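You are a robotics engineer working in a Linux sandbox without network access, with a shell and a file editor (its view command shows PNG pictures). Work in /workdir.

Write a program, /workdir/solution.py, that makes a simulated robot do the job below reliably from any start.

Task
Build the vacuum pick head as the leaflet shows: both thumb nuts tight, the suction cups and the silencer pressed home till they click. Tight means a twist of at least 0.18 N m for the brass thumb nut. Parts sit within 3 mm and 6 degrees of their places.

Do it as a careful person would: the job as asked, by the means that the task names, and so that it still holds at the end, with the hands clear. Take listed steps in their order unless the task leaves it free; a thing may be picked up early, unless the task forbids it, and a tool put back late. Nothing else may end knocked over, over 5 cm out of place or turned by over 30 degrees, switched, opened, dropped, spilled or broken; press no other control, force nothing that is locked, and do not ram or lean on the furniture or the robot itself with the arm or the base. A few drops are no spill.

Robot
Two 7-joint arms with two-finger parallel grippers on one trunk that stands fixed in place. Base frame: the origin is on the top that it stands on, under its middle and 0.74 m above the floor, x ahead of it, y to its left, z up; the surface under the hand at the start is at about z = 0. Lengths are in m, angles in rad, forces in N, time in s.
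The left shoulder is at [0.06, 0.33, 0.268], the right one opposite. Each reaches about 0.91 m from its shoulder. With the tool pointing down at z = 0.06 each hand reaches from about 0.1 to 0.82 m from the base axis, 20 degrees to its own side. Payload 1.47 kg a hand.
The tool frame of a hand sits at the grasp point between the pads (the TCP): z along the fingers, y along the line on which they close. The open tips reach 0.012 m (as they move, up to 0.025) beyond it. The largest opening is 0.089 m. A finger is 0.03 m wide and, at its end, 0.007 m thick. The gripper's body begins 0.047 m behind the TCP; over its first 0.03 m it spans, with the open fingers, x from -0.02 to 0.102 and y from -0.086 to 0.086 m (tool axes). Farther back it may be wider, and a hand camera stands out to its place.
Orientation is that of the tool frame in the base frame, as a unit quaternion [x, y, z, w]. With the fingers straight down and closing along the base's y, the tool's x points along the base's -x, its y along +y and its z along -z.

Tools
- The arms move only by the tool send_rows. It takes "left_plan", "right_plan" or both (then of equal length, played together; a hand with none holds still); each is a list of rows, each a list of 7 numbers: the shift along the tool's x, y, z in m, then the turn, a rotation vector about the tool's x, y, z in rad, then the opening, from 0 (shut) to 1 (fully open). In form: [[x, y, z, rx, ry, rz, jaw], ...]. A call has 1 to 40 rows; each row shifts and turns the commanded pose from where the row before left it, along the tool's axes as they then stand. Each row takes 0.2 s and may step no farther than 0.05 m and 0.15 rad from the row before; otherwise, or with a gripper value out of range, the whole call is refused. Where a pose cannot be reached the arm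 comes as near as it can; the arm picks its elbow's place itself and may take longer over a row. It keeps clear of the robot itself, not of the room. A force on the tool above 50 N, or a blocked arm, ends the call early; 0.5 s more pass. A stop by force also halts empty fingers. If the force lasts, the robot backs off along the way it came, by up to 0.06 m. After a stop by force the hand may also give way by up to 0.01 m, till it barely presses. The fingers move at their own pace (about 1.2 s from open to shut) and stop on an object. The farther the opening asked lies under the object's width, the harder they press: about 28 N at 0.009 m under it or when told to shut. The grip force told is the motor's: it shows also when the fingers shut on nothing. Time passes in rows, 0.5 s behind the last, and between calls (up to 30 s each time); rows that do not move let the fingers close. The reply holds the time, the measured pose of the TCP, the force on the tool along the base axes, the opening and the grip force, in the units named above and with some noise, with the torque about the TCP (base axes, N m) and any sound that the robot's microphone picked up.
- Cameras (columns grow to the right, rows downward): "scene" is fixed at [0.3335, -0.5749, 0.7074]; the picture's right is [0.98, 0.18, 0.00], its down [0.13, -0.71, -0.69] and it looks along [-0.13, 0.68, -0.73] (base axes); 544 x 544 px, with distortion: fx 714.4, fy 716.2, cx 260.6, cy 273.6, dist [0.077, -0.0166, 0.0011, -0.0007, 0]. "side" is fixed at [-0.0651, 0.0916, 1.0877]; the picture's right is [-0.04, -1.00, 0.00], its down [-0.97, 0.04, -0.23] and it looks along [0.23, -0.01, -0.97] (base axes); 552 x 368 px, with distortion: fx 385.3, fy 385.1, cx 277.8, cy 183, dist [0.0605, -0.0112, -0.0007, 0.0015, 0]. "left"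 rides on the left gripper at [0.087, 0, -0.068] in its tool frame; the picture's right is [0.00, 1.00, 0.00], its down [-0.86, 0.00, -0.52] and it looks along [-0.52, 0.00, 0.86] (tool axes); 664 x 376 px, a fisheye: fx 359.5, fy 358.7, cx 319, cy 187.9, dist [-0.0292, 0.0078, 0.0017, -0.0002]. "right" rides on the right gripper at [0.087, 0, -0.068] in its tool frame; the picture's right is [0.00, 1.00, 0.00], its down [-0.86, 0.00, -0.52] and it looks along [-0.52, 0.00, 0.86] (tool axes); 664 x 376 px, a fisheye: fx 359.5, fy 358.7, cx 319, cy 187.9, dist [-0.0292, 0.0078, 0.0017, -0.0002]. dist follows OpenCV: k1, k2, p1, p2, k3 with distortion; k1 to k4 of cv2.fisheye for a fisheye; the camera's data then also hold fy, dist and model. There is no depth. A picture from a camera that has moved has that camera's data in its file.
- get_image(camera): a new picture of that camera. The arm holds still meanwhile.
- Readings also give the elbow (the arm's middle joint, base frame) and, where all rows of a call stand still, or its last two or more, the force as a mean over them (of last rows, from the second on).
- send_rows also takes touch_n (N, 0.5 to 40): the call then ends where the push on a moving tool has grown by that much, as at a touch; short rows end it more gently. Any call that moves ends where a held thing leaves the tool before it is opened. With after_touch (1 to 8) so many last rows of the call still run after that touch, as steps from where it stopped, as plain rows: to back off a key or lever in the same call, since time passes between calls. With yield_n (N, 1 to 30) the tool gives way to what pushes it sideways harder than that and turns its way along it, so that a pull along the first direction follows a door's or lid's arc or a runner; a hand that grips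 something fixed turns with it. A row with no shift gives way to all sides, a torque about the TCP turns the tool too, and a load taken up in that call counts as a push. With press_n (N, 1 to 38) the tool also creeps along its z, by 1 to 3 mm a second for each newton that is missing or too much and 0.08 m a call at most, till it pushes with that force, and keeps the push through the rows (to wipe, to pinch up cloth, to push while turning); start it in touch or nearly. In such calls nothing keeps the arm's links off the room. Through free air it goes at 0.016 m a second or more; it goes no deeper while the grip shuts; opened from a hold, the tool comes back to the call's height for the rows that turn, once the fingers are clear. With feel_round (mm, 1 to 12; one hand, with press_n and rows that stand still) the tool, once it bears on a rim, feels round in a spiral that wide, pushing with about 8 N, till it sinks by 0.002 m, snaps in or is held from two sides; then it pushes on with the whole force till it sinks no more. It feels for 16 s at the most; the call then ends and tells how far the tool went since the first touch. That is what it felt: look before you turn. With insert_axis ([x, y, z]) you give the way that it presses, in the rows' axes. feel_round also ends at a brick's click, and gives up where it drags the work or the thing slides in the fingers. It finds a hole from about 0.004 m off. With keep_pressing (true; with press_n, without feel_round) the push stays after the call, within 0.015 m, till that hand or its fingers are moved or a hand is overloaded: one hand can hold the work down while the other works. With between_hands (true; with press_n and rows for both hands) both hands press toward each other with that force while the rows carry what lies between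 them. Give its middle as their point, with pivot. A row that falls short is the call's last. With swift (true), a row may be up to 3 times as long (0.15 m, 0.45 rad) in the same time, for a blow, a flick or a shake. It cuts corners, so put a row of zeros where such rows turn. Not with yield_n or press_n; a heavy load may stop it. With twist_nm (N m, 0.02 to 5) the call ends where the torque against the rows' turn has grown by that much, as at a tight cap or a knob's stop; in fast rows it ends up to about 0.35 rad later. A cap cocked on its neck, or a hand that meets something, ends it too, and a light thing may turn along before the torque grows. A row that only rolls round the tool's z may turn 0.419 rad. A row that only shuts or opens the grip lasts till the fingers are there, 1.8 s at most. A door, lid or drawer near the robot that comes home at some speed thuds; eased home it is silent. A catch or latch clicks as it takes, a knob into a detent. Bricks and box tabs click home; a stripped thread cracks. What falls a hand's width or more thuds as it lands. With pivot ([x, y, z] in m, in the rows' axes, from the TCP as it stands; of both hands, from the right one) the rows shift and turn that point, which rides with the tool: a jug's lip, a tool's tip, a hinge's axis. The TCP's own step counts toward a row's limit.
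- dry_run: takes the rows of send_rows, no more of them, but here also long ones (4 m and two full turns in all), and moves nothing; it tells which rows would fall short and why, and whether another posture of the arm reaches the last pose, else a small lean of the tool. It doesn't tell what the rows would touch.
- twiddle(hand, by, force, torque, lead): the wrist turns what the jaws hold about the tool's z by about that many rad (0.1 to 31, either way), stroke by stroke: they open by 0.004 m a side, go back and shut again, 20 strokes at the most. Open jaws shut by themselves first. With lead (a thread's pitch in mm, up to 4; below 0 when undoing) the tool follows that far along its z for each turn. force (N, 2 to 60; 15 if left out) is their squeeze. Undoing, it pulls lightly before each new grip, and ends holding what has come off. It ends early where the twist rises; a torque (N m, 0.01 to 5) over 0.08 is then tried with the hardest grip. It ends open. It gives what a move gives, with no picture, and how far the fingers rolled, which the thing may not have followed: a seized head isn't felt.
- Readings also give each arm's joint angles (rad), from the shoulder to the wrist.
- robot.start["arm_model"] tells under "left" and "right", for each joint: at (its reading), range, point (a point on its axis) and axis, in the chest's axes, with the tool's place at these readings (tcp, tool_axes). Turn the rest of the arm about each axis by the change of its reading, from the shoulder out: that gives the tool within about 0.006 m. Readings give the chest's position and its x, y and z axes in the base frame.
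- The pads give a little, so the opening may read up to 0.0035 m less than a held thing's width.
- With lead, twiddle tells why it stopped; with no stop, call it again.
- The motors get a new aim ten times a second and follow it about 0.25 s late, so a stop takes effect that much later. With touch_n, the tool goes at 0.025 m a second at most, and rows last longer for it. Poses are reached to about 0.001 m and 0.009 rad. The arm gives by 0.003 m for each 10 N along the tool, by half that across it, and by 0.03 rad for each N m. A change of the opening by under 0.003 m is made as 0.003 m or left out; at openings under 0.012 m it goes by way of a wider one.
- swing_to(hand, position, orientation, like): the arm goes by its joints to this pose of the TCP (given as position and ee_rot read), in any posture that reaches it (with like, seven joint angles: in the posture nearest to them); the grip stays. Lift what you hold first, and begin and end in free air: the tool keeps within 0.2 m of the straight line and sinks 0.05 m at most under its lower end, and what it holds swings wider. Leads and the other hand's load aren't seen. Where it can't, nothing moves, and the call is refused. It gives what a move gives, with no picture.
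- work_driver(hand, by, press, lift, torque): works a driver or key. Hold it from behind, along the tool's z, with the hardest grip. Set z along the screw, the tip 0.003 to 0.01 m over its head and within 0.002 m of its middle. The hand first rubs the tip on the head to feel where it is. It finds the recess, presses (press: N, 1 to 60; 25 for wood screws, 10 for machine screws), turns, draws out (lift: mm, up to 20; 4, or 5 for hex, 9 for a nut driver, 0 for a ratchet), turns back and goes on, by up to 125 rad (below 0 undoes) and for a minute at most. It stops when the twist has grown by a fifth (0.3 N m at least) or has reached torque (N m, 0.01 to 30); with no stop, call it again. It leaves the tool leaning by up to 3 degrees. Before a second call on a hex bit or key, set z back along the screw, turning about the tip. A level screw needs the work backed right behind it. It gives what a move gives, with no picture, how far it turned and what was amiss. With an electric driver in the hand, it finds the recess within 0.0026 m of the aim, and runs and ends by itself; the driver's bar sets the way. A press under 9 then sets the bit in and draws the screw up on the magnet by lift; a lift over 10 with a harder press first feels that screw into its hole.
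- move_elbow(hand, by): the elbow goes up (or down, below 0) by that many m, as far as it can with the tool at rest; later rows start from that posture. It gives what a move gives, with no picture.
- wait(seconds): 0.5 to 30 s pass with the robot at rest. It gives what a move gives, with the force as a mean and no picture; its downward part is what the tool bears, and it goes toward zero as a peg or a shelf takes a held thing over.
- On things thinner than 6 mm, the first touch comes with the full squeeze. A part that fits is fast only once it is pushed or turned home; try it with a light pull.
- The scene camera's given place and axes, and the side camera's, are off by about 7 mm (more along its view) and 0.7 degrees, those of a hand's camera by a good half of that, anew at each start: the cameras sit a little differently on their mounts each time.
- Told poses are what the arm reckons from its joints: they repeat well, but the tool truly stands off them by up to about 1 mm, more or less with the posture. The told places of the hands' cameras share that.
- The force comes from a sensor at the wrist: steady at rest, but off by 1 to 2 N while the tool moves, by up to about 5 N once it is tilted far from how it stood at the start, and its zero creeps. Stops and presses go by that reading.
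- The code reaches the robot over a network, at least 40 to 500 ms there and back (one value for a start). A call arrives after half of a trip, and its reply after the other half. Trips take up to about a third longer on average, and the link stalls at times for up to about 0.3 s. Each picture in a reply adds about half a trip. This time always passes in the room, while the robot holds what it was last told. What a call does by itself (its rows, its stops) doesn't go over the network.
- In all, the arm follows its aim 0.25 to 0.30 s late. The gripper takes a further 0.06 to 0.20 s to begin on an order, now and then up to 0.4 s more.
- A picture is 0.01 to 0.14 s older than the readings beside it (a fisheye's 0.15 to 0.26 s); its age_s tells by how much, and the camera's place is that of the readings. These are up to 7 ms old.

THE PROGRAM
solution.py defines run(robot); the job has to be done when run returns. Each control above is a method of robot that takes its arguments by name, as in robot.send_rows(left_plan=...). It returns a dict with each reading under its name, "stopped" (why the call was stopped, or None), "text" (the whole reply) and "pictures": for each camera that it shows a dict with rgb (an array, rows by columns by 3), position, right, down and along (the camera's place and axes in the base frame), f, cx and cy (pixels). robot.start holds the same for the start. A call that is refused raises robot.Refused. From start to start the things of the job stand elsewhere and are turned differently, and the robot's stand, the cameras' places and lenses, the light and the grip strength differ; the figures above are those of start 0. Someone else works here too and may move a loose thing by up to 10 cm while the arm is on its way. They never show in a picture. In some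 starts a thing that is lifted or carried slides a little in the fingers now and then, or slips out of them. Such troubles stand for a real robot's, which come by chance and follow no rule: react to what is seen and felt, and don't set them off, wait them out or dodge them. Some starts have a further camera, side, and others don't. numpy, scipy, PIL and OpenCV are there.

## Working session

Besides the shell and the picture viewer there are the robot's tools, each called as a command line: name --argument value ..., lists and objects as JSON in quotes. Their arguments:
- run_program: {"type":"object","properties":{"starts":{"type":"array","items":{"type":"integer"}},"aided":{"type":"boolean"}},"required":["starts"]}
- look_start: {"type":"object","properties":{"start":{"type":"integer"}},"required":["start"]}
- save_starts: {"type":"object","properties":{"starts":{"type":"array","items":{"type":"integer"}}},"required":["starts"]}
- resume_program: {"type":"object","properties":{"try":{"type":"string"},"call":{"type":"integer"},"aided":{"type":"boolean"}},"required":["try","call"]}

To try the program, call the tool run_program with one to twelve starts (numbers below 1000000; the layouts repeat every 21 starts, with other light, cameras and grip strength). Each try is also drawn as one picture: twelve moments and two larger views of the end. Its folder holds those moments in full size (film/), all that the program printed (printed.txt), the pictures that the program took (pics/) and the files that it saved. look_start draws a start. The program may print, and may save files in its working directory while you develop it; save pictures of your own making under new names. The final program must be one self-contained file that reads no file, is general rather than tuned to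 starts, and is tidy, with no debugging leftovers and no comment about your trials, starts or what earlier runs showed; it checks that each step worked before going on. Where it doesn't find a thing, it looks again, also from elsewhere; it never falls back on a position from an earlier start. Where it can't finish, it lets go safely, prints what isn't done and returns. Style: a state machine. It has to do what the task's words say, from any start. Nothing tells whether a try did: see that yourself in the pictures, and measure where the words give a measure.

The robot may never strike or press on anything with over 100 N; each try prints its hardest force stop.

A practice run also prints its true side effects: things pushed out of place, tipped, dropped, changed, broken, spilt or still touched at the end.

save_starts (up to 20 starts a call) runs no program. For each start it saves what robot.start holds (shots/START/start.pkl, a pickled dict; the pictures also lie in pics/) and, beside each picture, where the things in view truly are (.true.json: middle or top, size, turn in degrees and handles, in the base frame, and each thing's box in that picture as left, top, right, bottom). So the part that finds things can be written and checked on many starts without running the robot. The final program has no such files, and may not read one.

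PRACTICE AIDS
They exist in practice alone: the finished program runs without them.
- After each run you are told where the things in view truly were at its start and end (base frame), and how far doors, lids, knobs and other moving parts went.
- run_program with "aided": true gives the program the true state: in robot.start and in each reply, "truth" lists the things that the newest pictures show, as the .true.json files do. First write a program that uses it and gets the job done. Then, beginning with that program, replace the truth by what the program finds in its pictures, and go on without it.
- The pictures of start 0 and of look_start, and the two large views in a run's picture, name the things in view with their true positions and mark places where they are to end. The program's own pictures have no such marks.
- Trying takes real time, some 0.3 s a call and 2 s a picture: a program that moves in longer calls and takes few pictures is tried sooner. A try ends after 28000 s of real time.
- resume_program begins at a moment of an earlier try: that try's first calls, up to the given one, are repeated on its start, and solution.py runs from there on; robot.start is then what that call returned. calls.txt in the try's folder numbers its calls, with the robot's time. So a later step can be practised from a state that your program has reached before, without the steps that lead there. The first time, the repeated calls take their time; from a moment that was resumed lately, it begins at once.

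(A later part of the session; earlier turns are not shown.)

View /workdir/tmp/m.png

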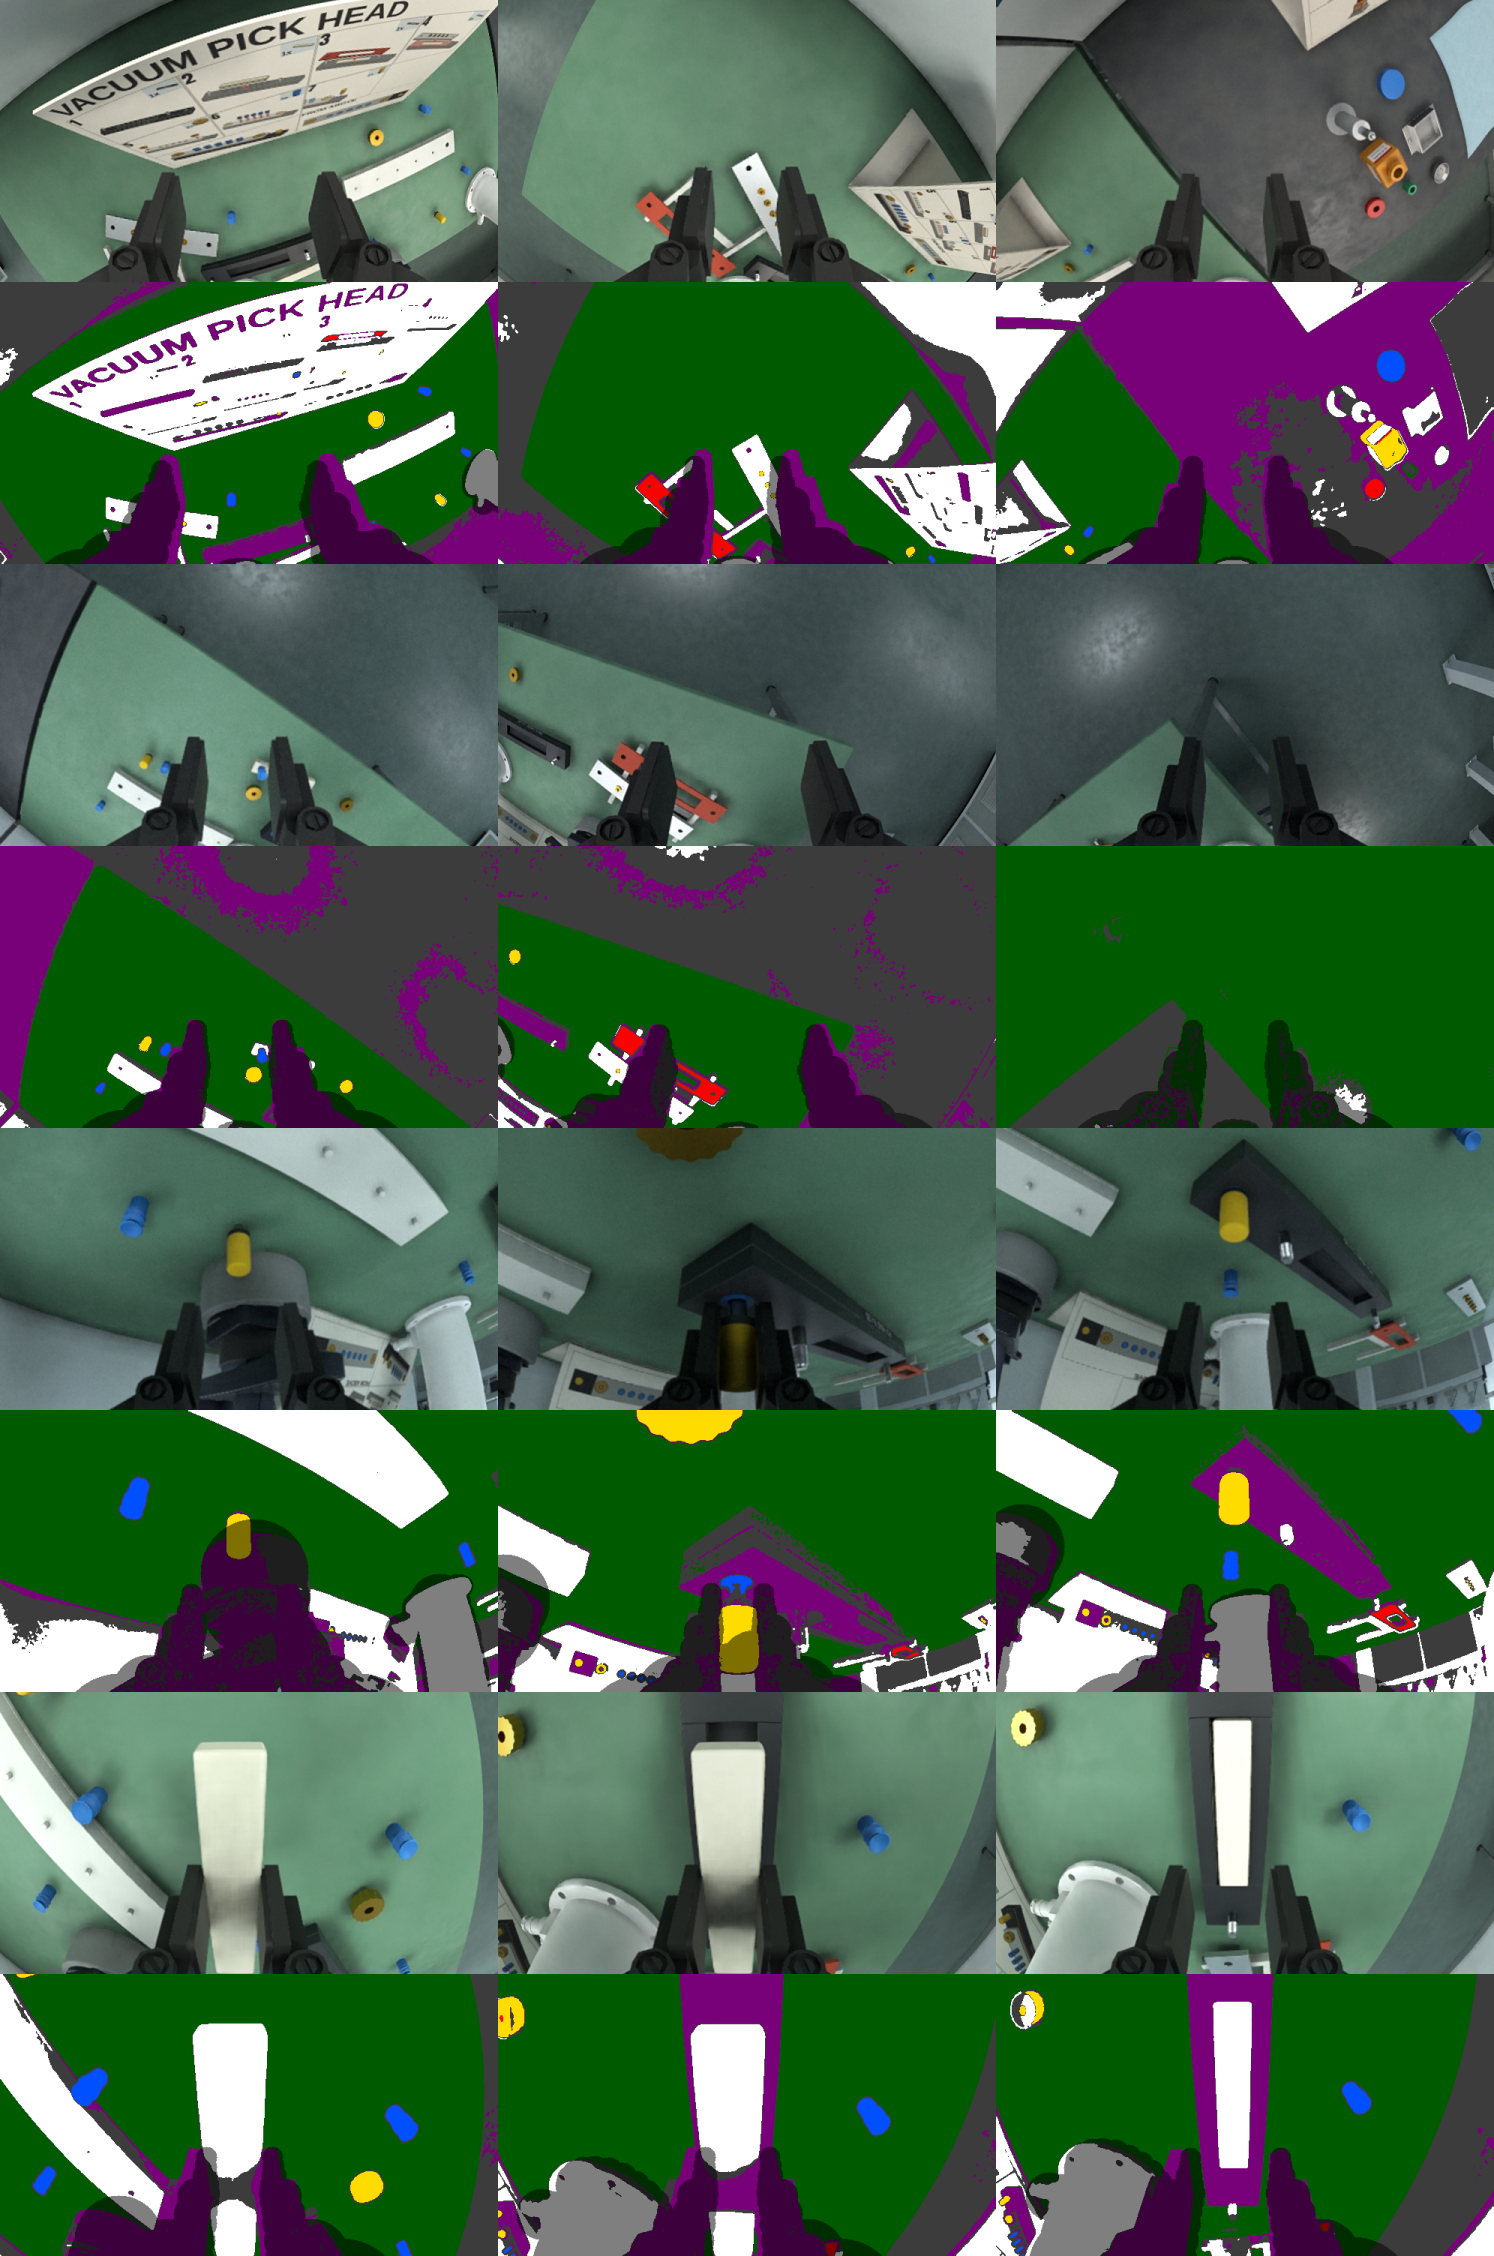

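```bash
cd /workdir; ls; ls dev tmp runs
```

```text
dev
pics
runs
shots
solution.py
start0
tmp
dev:
a_head.py
b_things.py
c_sight.py
e1.py
e2.py
e3.py
e4.py
e5.py
xlib.py

runs:
003_start16
004_start8
005_start0
005_start5
006_start10
007_start10
008_start10
008_start14
008_start31
008_start52
008_start73
008_start94

tmp:
D0.pkl
D1.pkl
ba.py
ba0.pkl
ba2.py
caps.py
col.py
l2.py
lay.py
lib.py
m.png
m1.png
m2.png
map.png
mont.py
o0
o1
old_exp.py
old_head.py
ov.py
s.py
t1.py
t2.py
t3.py
t4.py
t5.py
t6.py
ticket0
ticket1
ticket2
ticket3
ticket4
vcore.py
```

```bash
cd /workdir; cat dev/a_head.py dev/b_things.py
```

```text
import copy
import heapq
import itertools
from dataclasses import dataclass, field, replace

import cv2
import numpy as np
from scipy import ndimage
from scipy.spatial import cKDTree
from scipy.spatial.transform import Rotation

HANDS = ("left", "right")
SIDE = {"left": -1.0, "right": 1.0}
OTHER = {"left": "right", "right": "left"}
UP = np.array([0.0, 0.0, 1.0])
rad = np.radians


class Trouble(Exception):
    """A step did not work; the state machine looks again and tries anew."""


# ---------------------------------------------------------------- geometry

def unit(v):
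    return v / np.maximum(np.linalg.norm(v, axis=-1, keepdims=True), 1e-12)


def dot(a, b):
    return np.sum(a * b, axis=-1)


def wrap(angle):
    return (angle + np.pi) % (2 * np.pi) - np.pi


def pose(shift=(0, 0, 0), turn=(0, 0, 0)):
    """4 x 4 pose (or a stack of them) from a shift and a rotation vector."""
    shift, turn = np.broadcast_arrays(np.asarray(shift, float), np.asarray(turn, float))
    out = np.zeros(shift.shape[:-1] + (4, 4))
    turns = Rotation.from_rotvec(turn.reshape(-1, 3).copy()).as_matrix()
    out[..., :3, :3] = turns.reshape(shift.shape[:-1] + (3, 3))
    out[..., :3, 3] = shift
    out[..., 3, 3] = 1
    return out


def about(axis, angle):
    """Pose (or a stack) that turns about the x, y or z axis: 0, 1 or 2."""
    return pose(turn=np.asarray(angle, float)[..., None] * np.eye(3)[axis])


def inverse(frame):
    return np.linalg.inv(frame)


def carry(frame, points):
    """Points given in a frame (or a stack of frames), in its parent frame."""
    points = np.asarray(points, float)
    if points.ndim == 1:
        return frame[..., :3, :3] @ points + frame[..., :3, 3]
    return points @ np.swapaxes(frame[..., :3, :3], -1, -2) + frame[..., None, :3, 3]


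def shifted(frame, by):
    out = np.array(frame)
    out[..., :3, 3] += by
    return out


def turn_of(frame):
    return Rotation.from_matrix(frame[..., :3, :3]).as_rotvec()


def yaw_of(frame):
    return np.arctan2(frame[..., 1, 0], frame[..., 0, 0])


def lean_of(frame):
    """Angle between a tool's z and straight down."""
    return np.arccos(np.clip(-frame[..., 2, 2], -1, 1))


def flat(x, y, yaw=0.0, z=0.0):
    return pose((x, y, z), (0, 0, yaw))


POINTING_DOWN = about(0, np.pi)


def tool_at(point, yaw, lean=0.0):
    """Tool pose with its x toward yaw; a positive lean tips its z that way too."""
    return shifted(about(2, yaw) @ POINTING_DOWN @ about(1, lean), point)


# -------------------------------------------------------------------- arms
# The left arm mirrors the right one. Links are given for the folded right arm.

SHOULDER = np.array([0.06, -0.33, 0.268])
JOINT_POINTS = np.array([[0, 0, 0], [0, 0, 0], [0, 0, .293], [.0525, 0, .293],
                         [.13, 0, -.0495], [.13, 0, -.0495], [.206, 0, -.1465]])
JOINT_AXES = np.array([[0, 0, 1], [0, 1, 0], [0, 0, 1], [0, 1, 0],
                       [0, 0, -1], [0, 1, 0], [0, 0, -1]], float)
JOINT_ZERO = np.array([0, 0, 0, np.pi, 0, 0, 0])
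FOLDED_TOOL = pose((.206, 0, -.2965)) @ POINTING_DOWN
WRIST_BACK, WRIST_OUT = 0.247, 0.076
UPPER_ARM, FOREARM = np.hypot(.0525, .293), np.hypot(.0775, .3425)
UPPER_BEND, FORE_BEND = np.arctan2(.0525, .293), np.arctan2(.0775, .3425)
LINKS = [(0, (0, 0, -.25), (0, 0, -.1), .048), (1, (0, 0, -.1), (0, 0, 0), .048),
         (1, (0, 0, 0), (0, .07, 0), .048), (2, (0, .08, 0), (0, .08, .118), .046),
         (2, (0, .08, .118), (0, 0, .118), .046), (2, (0, 0, .118), (0, 0, .2), .044),
         (3, (0, 0, .2), (.0525, 0, .293), .044), (4, (.0525, -.07, .293), (.13, -.07, .213), .042),
         (4, (.13, -.07, .213), (.13, 0, .15), .042), (5, (.13, 0, .15), (.13, .05, -.0495), .042),
         (6, (.13, 0, -.0495), (.206, 0, -.0495), .042), (6, (.206, 0, -.0495), (.206, 0, -.14), .041)]


def beads(start, end, radius, gap=0.03):
    """A capsule as a row of spheres (x, y, z, radius)."""
    count = int(np.ceil(np.linalg.norm(np.subtract(end, start)) / gap)) + 1
    return np.c_[np.linspace(start, end, count), np.full(count, radius)]


LINK_BEADS = [np.vstack([beads(a, b, r) for n, a, b, r in LINKS if n == link]) for link in range(7)]
BEAD_LINK = np.concatenate([np.full(len(b), n) for n, b in enumerate(LINK_BEADS)])


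def base_of(hand):
    return SHOULDER[:2] * [1, SIDE[hand]]


def mirrored(hand, tool):
    flip = np.array([1, SIDE[hand], 1, 1])
    return tool * flip * flip[:, None]


def link_frames(joints):
    """Poses of the right arm's links at these joint angles (one set or a stack)."""
    joints = np.asarray(joints, float) - JOINT_ZERO
    frames = [np.broadcast_to(pose(SHOULDER), joints.shape[:-1] + (4, 4))]
    for n, point in enumerate(JOINT_POINTS):
        frames.append(frames[-1] @ pose(point, joints[..., n, None] * JOINT_AXES[n]) @ pose(-point))
    return frames


def arm_at(hand, joints):
    """The tool's pose, and spheres that cover the arm's links."""
    frames = link_frames(joints)
    spheres = np.concatenate([place_beads(f, b) for f, b in zip(frames, LINK_BEADS)], axis=-2)
    return mirrored(hand, frames[7] @ FOLDED_TOOL), spheres * [1, SIDE[hand], 1, 1]


def place_beads(frame, spheres):
    centres = carry(frame, spheres[:, :3])
    return np.concatenate([centres, np.broadcast_to(spheres[:, 3:], centres.shape[:-1] + (1,))], -1)


def posture(hand, tool):
    """Elbow-up joint angles for tool poses, and how far (rad) they stay from the joints' ends."""
    tool = mirrored(hand, tool)
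    along = tool[..., :3, 2]
    head = tool[..., :3, 3] - WRIST_BACK * along - SHOULDER
    forearm = unit(head * [1, 1, 0]) - 0.5 * UP
    outward = np.zeros_like(head)
    for _ in range(14):
        aim = unit(forearm - dot(forearm, along)[..., None] * along)
        outward = unit(0.4 * outward + 0.6 * aim)
        wrist = head - WRIST_OUT * outward
        heading = unit(wrist * [1, 1, 0])
        reach = np.linalg.norm(wrist, axis=-1)
        at_shoulder = np.arccos(np.clip(
            (UPPER_ARM ** 2 + reach ** 2 - FOREARM ** 2) / (2 * UPPER_ARM * reach), -1, 1))
        at_elbow = np.arccos(np.clip(
            (UPPER_ARM ** 2 + FOREARM ** 2 - reach ** 2) / (2 * UPPER_ARM * FOREARM), -1, 1))
        q2 = np.arccos(wrist[..., 2] / reach) - at_shoulder - UPPER_BEND
        q4 = np.pi - at_elbow + UPPER_BEND + FORE_BEND
        forearm = np.sin(q2 + q4)[..., None] * heading + np.cos(q2 + q4)[..., None] * UP
    across, hinge = np.cross(UP, heading), np.cross(outward, along)
    q1 = np.arctan2(heading[..., 1], heading[..., 0])
    q5 = np.arctan2(dot(np.cross(across, hinge), forearm), dot(across, hinge))
    q6 = np.arccos(np.clip(dot(forearm, along), -1, 1))
    q7 = np.arctan2(dot(np.cross(outward, tool[..., :3, 0]), along), dot(outward, tool[..., :3, 0]))
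    room = np.min([2.6 - abs(q1), q2 + 1.9, 3.14 - q4, q4 - 0.75, 2.2 - abs(q5), q6 - 0.2,
                   3.0 - q6, 2.95 - abs(q7), 0.4 - 4 * np.linalg.norm(aim - outward, axis=-1)], axis=0)
    return np.stack([q1, q2, 0 * q1, q4, q5, q6, q7], -1), room


def around_base(hand, radius, heading, height, lean=0.0):
    """Tool pose at a heading from the arm's base (positive: inward), the camera on its far side."""
    point = SHOULDER * [1, 1, 0] + [radius * np.cos(heading), radius * np.sin(heading), height]
    return mirrored(hand, tool_at(point, heading, lean))


# -------------------------------------------------------------------- hand

WIDEST, HALF_FINGER = 0.0888, 0.015
BODY_BEADS = np.vstack([
    beads((0, -.016, -.095), (0, .016, -.095), .038), beads((0, -.008, -.13), (0, .008, -.13), .04),
    beads((0, -.035, -.07), (0, .035, -.07), .02), beads((.035, 0, -.13), (.08, 0, -.08), .012, .015),
    [[.088, 0, -.07, .023], [-.044, 0, -.11, .023]]])
POST_BEADS = np.vstack([[[0, 0, .01, .047], [0, 0, .04, .045]],
                        beads((-.08, 0, .1), (.045, 0, .1), .024, .015),
                        beads((-.02, 0, .1), (-.15, 0, .7), .022, .025)])


def tip(opening):
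    """How far the finger tips stand beyond the TCP."""
    return np.sqrt(0.055 ** 2 - (opening / 2 - 0.009) ** 2) - 0.0309


def finger_beads(opening):
    """Spheres that cover both fingers, in the tool's frame."""
    finger = [(x, .0035, -back, .0035) for x in np.linspace(-.0115, .0115, 5) for back in (.0035, .009, .015)]
    finger += [(x, .006, -back, .006) for x in (-.009, 0, .009) for back in (.024, .033, .042)]
    finger += [(-.005, .013, -.05, .012), (.005, .013, -.05, .012), (0, .022, -.067, .02)]
    finger = np.array(finger) + [0, opening / 2, tip(opening), 0]
    return np.vstack([finger, finger * [1, -1, 1, 1]])


def base_beads(hand):
    """Spheres that cover the flange and the plugs at an arm's foot."""
    turns = np.linspace(0, 2 * np.pi, 24, endpoint=False)
    flange = np.c_[.053 * np.cos(turns), .053 * np.sin(turns), 0 * turns + .004, 0 * turns + .011]
    return np.vstack([flange, beads((-.05, 0, .03), (-.085, 0, .03), .025, .02)]) + [*base_of(hand), 0, 0]


# ------------------------------------------------------------------ things
# A thing's frame lies in the middle of its underside, with x along its length.

STUDS, MIDDLE, PORT = (-0.1215, 0.0725), -0.0245, 0.1215
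BARBS = (-0.05, -0.025, 0.0, 0.025, 0.05)


def block(x, y, half_x, half_y, low, high, corner=0.0):
    """A box with round corners: its pose, and its half sizes with the corners' radius."""
    return pose((x, y, (low + high) / 2)), (half_x, half_y, (high - low) / 2, corner)


def pillar(x, radius, low, high):
    return block(x, 0, radius, radius, low, high, radius)


def circle(x, radius, z, count=24):
    turns = (np.arange(count) + 0.5) * 2 * np.pi / count
    return np.c_[x + radius * np.sin(turns), radius * np.cos(turns), np.full(count, z)]


def lathe(x, profile):
    """Points on a turned shape, from pairs of height and radius."""
    return np.vstack([circle(x, radius, z) for z, radius in profile])


@dataclass
class Rim:
    """Edges across which a colour's channel falls; where a side shows, they lie lower by sink."""
    colour: str
    points: np.ndarray
    along: np.ndarray
    outward: np.ndarray
    sink: float = 0.0


def border(colour, frame, half_x, half_y, hole=False, sink=0.0):
    """The rim of a rectangle that lies in a frame's xy plane."""
    rows = []
    for axis, length, offset in ((0, half_x, half_y), (1, half_y, half_x)):
        along, outward = np.eye(3)[axis], np.eye(3)[1 - axis]
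        steps = np.linspace(-1, 1, int(np.clip(length / 0.004, 5, 26))) * (length - 0.002)
        rows += [(step * along + side * offset * outward, along, side * outward)
                 for side in (1, -1) for step in steps]
    points, along, outward = np.swapaxes(rows, 0, 1) @ frame[:3, :3].T
    return Rim(colour, points + frame[:3, 3], along, -outward if hole else outward, sink)


def bore(colour, x, radius, z):
    outward = circle(0, 1.0, 0.0, 12)
    return Rim(colour, outward * radius + [x, 0, z], np.cross(UP, outward), -outward)


def patches(colour, *boxes):
    """Rectangles (x, y, half sizes) of one colour with bare table round them, as seen from above."""
    return [(paint, x, y, half_x + grow, half_y + grow)
            for paint, grow in (("table", 0.013), (None, 0.004), (colour, -0.001))
            for x, y, half_x, half_y in boxes]


@dataclass(eq=False)
class Kind:
    name: str
    colour: str
    solids: list
    rims: list = ()     # edges to match in pictures
    knobs: list = ()    # colours and point clouds whose outlines are matched
    face: list = ()     # coloured rectangles to search for; round parts have none
    waist: float = 0.0  # height at which the fingers take it
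    weight: float = 0.0

    def __post_init__(self):
        frame, size = self.solids[0]
        self.half_length, self.width, self.top = size[0], 2 * size[1], frame[2, 3] + size[2]
        self.round = not self.face


def lifted(z, x=0.0):
    return pose((x, 0, z))


MANIFOLD = Kind(
    "manifold", "dark",
    [block(0, 0, .137, .024, 0, .024)] + [pillar(x, .004, .024, .048) for x in STUDS],
    rims=[border("dark", lifted(.024), .1372, .024, sink=.024), bore("blue", PORT, .004, .024)],
    knobs=[("blue", circle(PORT, .0072, .024))],
    face=patches("dark", (0, 0, .137, .024)) + [("blue", PORT, 0, .005, .005)], waist=.015, weight=6.7)
FILTER = Kind(
    "filter", "pale", [block(0, 0, .061, .011, 0, .013)],
    rims=[border("pale", lifted(.0125), .0607, .0107)],
    face=patches("pale", (0, 0, .061, .011)), waist=.009, weight=0.8)
GASKET = Kind(
    "gasket", "red", [block(0, 0, .113, .024, 0, .004)],
    rims=[border("pale", lifted(.004), .113, .024), border("pale", lifted(.004), .064, .0125, hole=True),
          bore("pale", -.097, .0045, .004), bore("pale", .097, .0045, .004)],
    face=patches("red", (0, 0, .113, .024)) + [(None, 0, 0, .066, .015)], waist=.003, weight=0.8)
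PLATE = Kind(
    "cup plate", "pale", [block(0, 0, .113, .024, 0, .008)] + [pillar(x, .005, .008, .02) for x in BARBS],
    rims=[border("pale", lifted(.008), .113, .024),
          bore("pale", -.097, .0045, .008), bore("pale", .097, .0045, .008)],
    knobs=[("gold", np.vstack([circle(0, .0063, z, 6)[:, [1, 0, 2]] + [x, 0, 0] for z in (.008, .012)]
                              + [circle(x, .0025, .02, 12)])) for x in BARBS],
    face=patches("pale", (0, 0, .113, .024)) + [("gold", x, 0, .004, .004) for x in BARBS],
    waist=.006, weight=2.4)
NUT = Kind(
    "thumb nut", "gold", [pillar(0, .014, 0, .016)], rims=[bore("pale", 0, .004, .016)],
    knobs=[("gold", lathe(0, [(0, .0138), (.016, .0138)]))], waist=.009)
CUP = Kind(
    "suction cup", "blue", [pillar(0, .0075, 0, .025)],
    knobs=[("blue", lathe(0, [(0, .0067), (.0137, .0075), (.025, .0075)]))], waist=.017)
SILENCER = Kind(
    "silencer", "gold", [pillar(0, .0076, .008, .039), pillar(0, .004, 0, .008)],
    knobs=[("gold", lathe(0, [(.0125, .0074), (.038, .0074), (.039, .0064)]))], waist=.028)
BOARD = Kind(
    "peg board", "pale", [block(0, 0, .135, .025, 0, .016), block(0, 0, .11, .002, .016, .021)],
    rims=[border("pale", lifted(.016), .135, .025)], face=patches("pale", (0, 0, .135, .025)))
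REST = Kind(
    "plate rest", "pale",
    [block(x, 0, .005, .08, 0, .014) for x in (-.078, .078)] + [block(0, 0, .073, .007, 0, .006)],
    rims=[border("pale", lifted(.014, x), .005, .08) for x in (-.078, .078)]
    + [border("pale", lifted(.006), .073, .007)],
    face=patches("pale", (-.078, 0, .005, .08), (.078, 0, .005, .08), (0, 0, .073, .007)))
SHEET = pose((0, -.018, .133), (rad(59.5), 0, 0))
EASEL = Kind(
    "leaflet", "pale", [block(0, 0, .21, .0965, 0, .004), (SHEET @ lifted(-.05), (.21, .154, .05, 0))],
    rims=[border("pale", SHEET, .21, .153)],
    face=[("table", 0, -.1, .235, .025), (None, 0, 0, .214, .1), ("pale", 0, -.07, .21, .025)])
FLAT_KINDS = (EASEL, GASKET, MANIFOLD, PLATE, BOARD, FILTER, REST)
PARTS = (MANIFOLD, FILTER, GASKET, PLATE, NUT, CUP, SILENCER)


@dataclass(eq=False)
class Seat:
    """A part's place on the manifold: how far along it, how high, and how high it first meets it."""
    name: str
    kind: Kind
    x: float
    home: float
    entry: float

    @property
    def place(self):
        return lifted(self.home, self.x)


SEATS = ([Seat("filter in its pocket", FILTER, MIDDLE, .0145, .024),
          Seat("gasket over the studs", GASKET, MIDDLE, .024, .048),
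          Seat("cup plate over the studs", PLATE, MIDDLE, .028, .048)]
         + [Seat(f"thumb nut {n + 1} tight", NUT, x, .036, .048) for n, x in enumerate(STUDS)]
         + [Seat(f"suction cup {n + 1} on its barb", CUP, MIDDLE + x, .0402, .048) for n, x in enumerate(BARBS)]
         + [Seat("silencer in its port", SILENCER, PORT, .016, .024)])


@dataclass(eq=False)
class Thing:
    kind: Kind
    frame: np.ndarray
    seen_from: float = 1.0                       # distance of the best look at it
    fitted: dict = field(default_factory=dict)   # seats that are taken, with the height of each part

    def members(self):
        """Its own kind and those of the parts on it, each with its place in the thing's frame."""
        return [(self.kind, np.eye(4))] + [(seat.kind, lifted(z, seat.x)) for seat, z in self.fitted.items()]

    @property
    def middle(self):
        return carry(self.frame, (0, 0, self.kind.top / 2))

    def beads(self):
        """Spheres along its solids' edges, in its own frame."""
        out = []
        for kind, place in self.members():
            for frame, (half_x, half_y, half_z, corner) in kind.solids:
                radius = min(half_y, half_z)
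                counts = np.ceil((np.array([half_x, half_y, half_z]) - radius) / max(radius, 0.006)) + 1
                spans = [np.linspace(radius - half, half - radius, int(min(count, 12)))
                         for half, count in zip((half_x, half_y, half_z), counts)]
                points = np.array(list(itertools.product(*spans)))
                points = points[np.hypot(*points[:, :2].T) <= (corner or 1)]
                out.append(np.c_[carry(place @ frame, points), np.full(len(points), radius)])
        return np.vstack(out)


class Solids:
    """The bodies of some things, for distances and lines of sight."""
    FACES = unit(np.array([[1, 0, 0], [0, 1, 0], [0, 0, 1], [1, 1, 0], [1, -1, 0]], float))

    def __init__(self, members):
        self.solids = [(inverse(frame @ place), np.array(size))
                       for kind, frame in members for place, size in kind.solids]

    @classmethod
    def of(cls, things):
        return cls([(kind, thing.frame @ place) for thing in things for kind, place in thing.members()])

    def __add__(self, other):
        both = Solids([])
        both.solids = self.solids + other.solids
        return both

    def distance(self, points, enough=0.08):
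        """Distance of points from the nearest body, negative inside, and at most enough."""
        spread = points.reshape(-1, 3)
        out = np.full(len(spread), enough)
        for into, size in self.solids:
            centre = -into[:3, :3].T @ into[:3, 3]
            span = np.abs(into[:3, :3].T) @ size[:3] + enough
            near = np.flatnonzero(np.abs(spread[:, 1] - centre[1]) < span[1])
            near = near[np.all(np.abs(spread[near] - centre) < span, axis=1)]
            x, y, z = (np.abs(carry(into, spread[near])) - size[:3] + size[3] * np.array([1, 1, 0])).T
            side = np.hypot(np.maximum(x, 0), np.maximum(y, 0)) + np.minimum(np.maximum(x, y), 0) - size[3]
            gap = np.hypot(np.maximum(side, 0), np.maximum(z, 0)) + np.minimum(np.maximum(side, z), 0)
            out[near] = np.minimum(out[near], gap)
        return out.reshape(points.shape[:-1])

    def depth(self, eye, rays):
        """How far rays from an eye run till they meet a body."""
        out = np.full(rays.shape[:-1], np.inf)
        for into, size in self.solids:
            half = np.r_[size[:3], [(size[0] + size[1] - 2 * size[3]) / np.sqrt(2) + size[3]] * 2]
            start, slope = self.FACES @ carry(into, eye), rays @ (self.FACES @ into[:3, :3]).T + 1e-9
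            one, other = (-half - start) / slope, (half - start) / slope
            enter, leave = np.minimum(one, other).max(-1), np.maximum(one, other).min(-1)
            out = np.where((enter < leave) & (enter > 0), np.minimum(out, enter), out)
        return out
```

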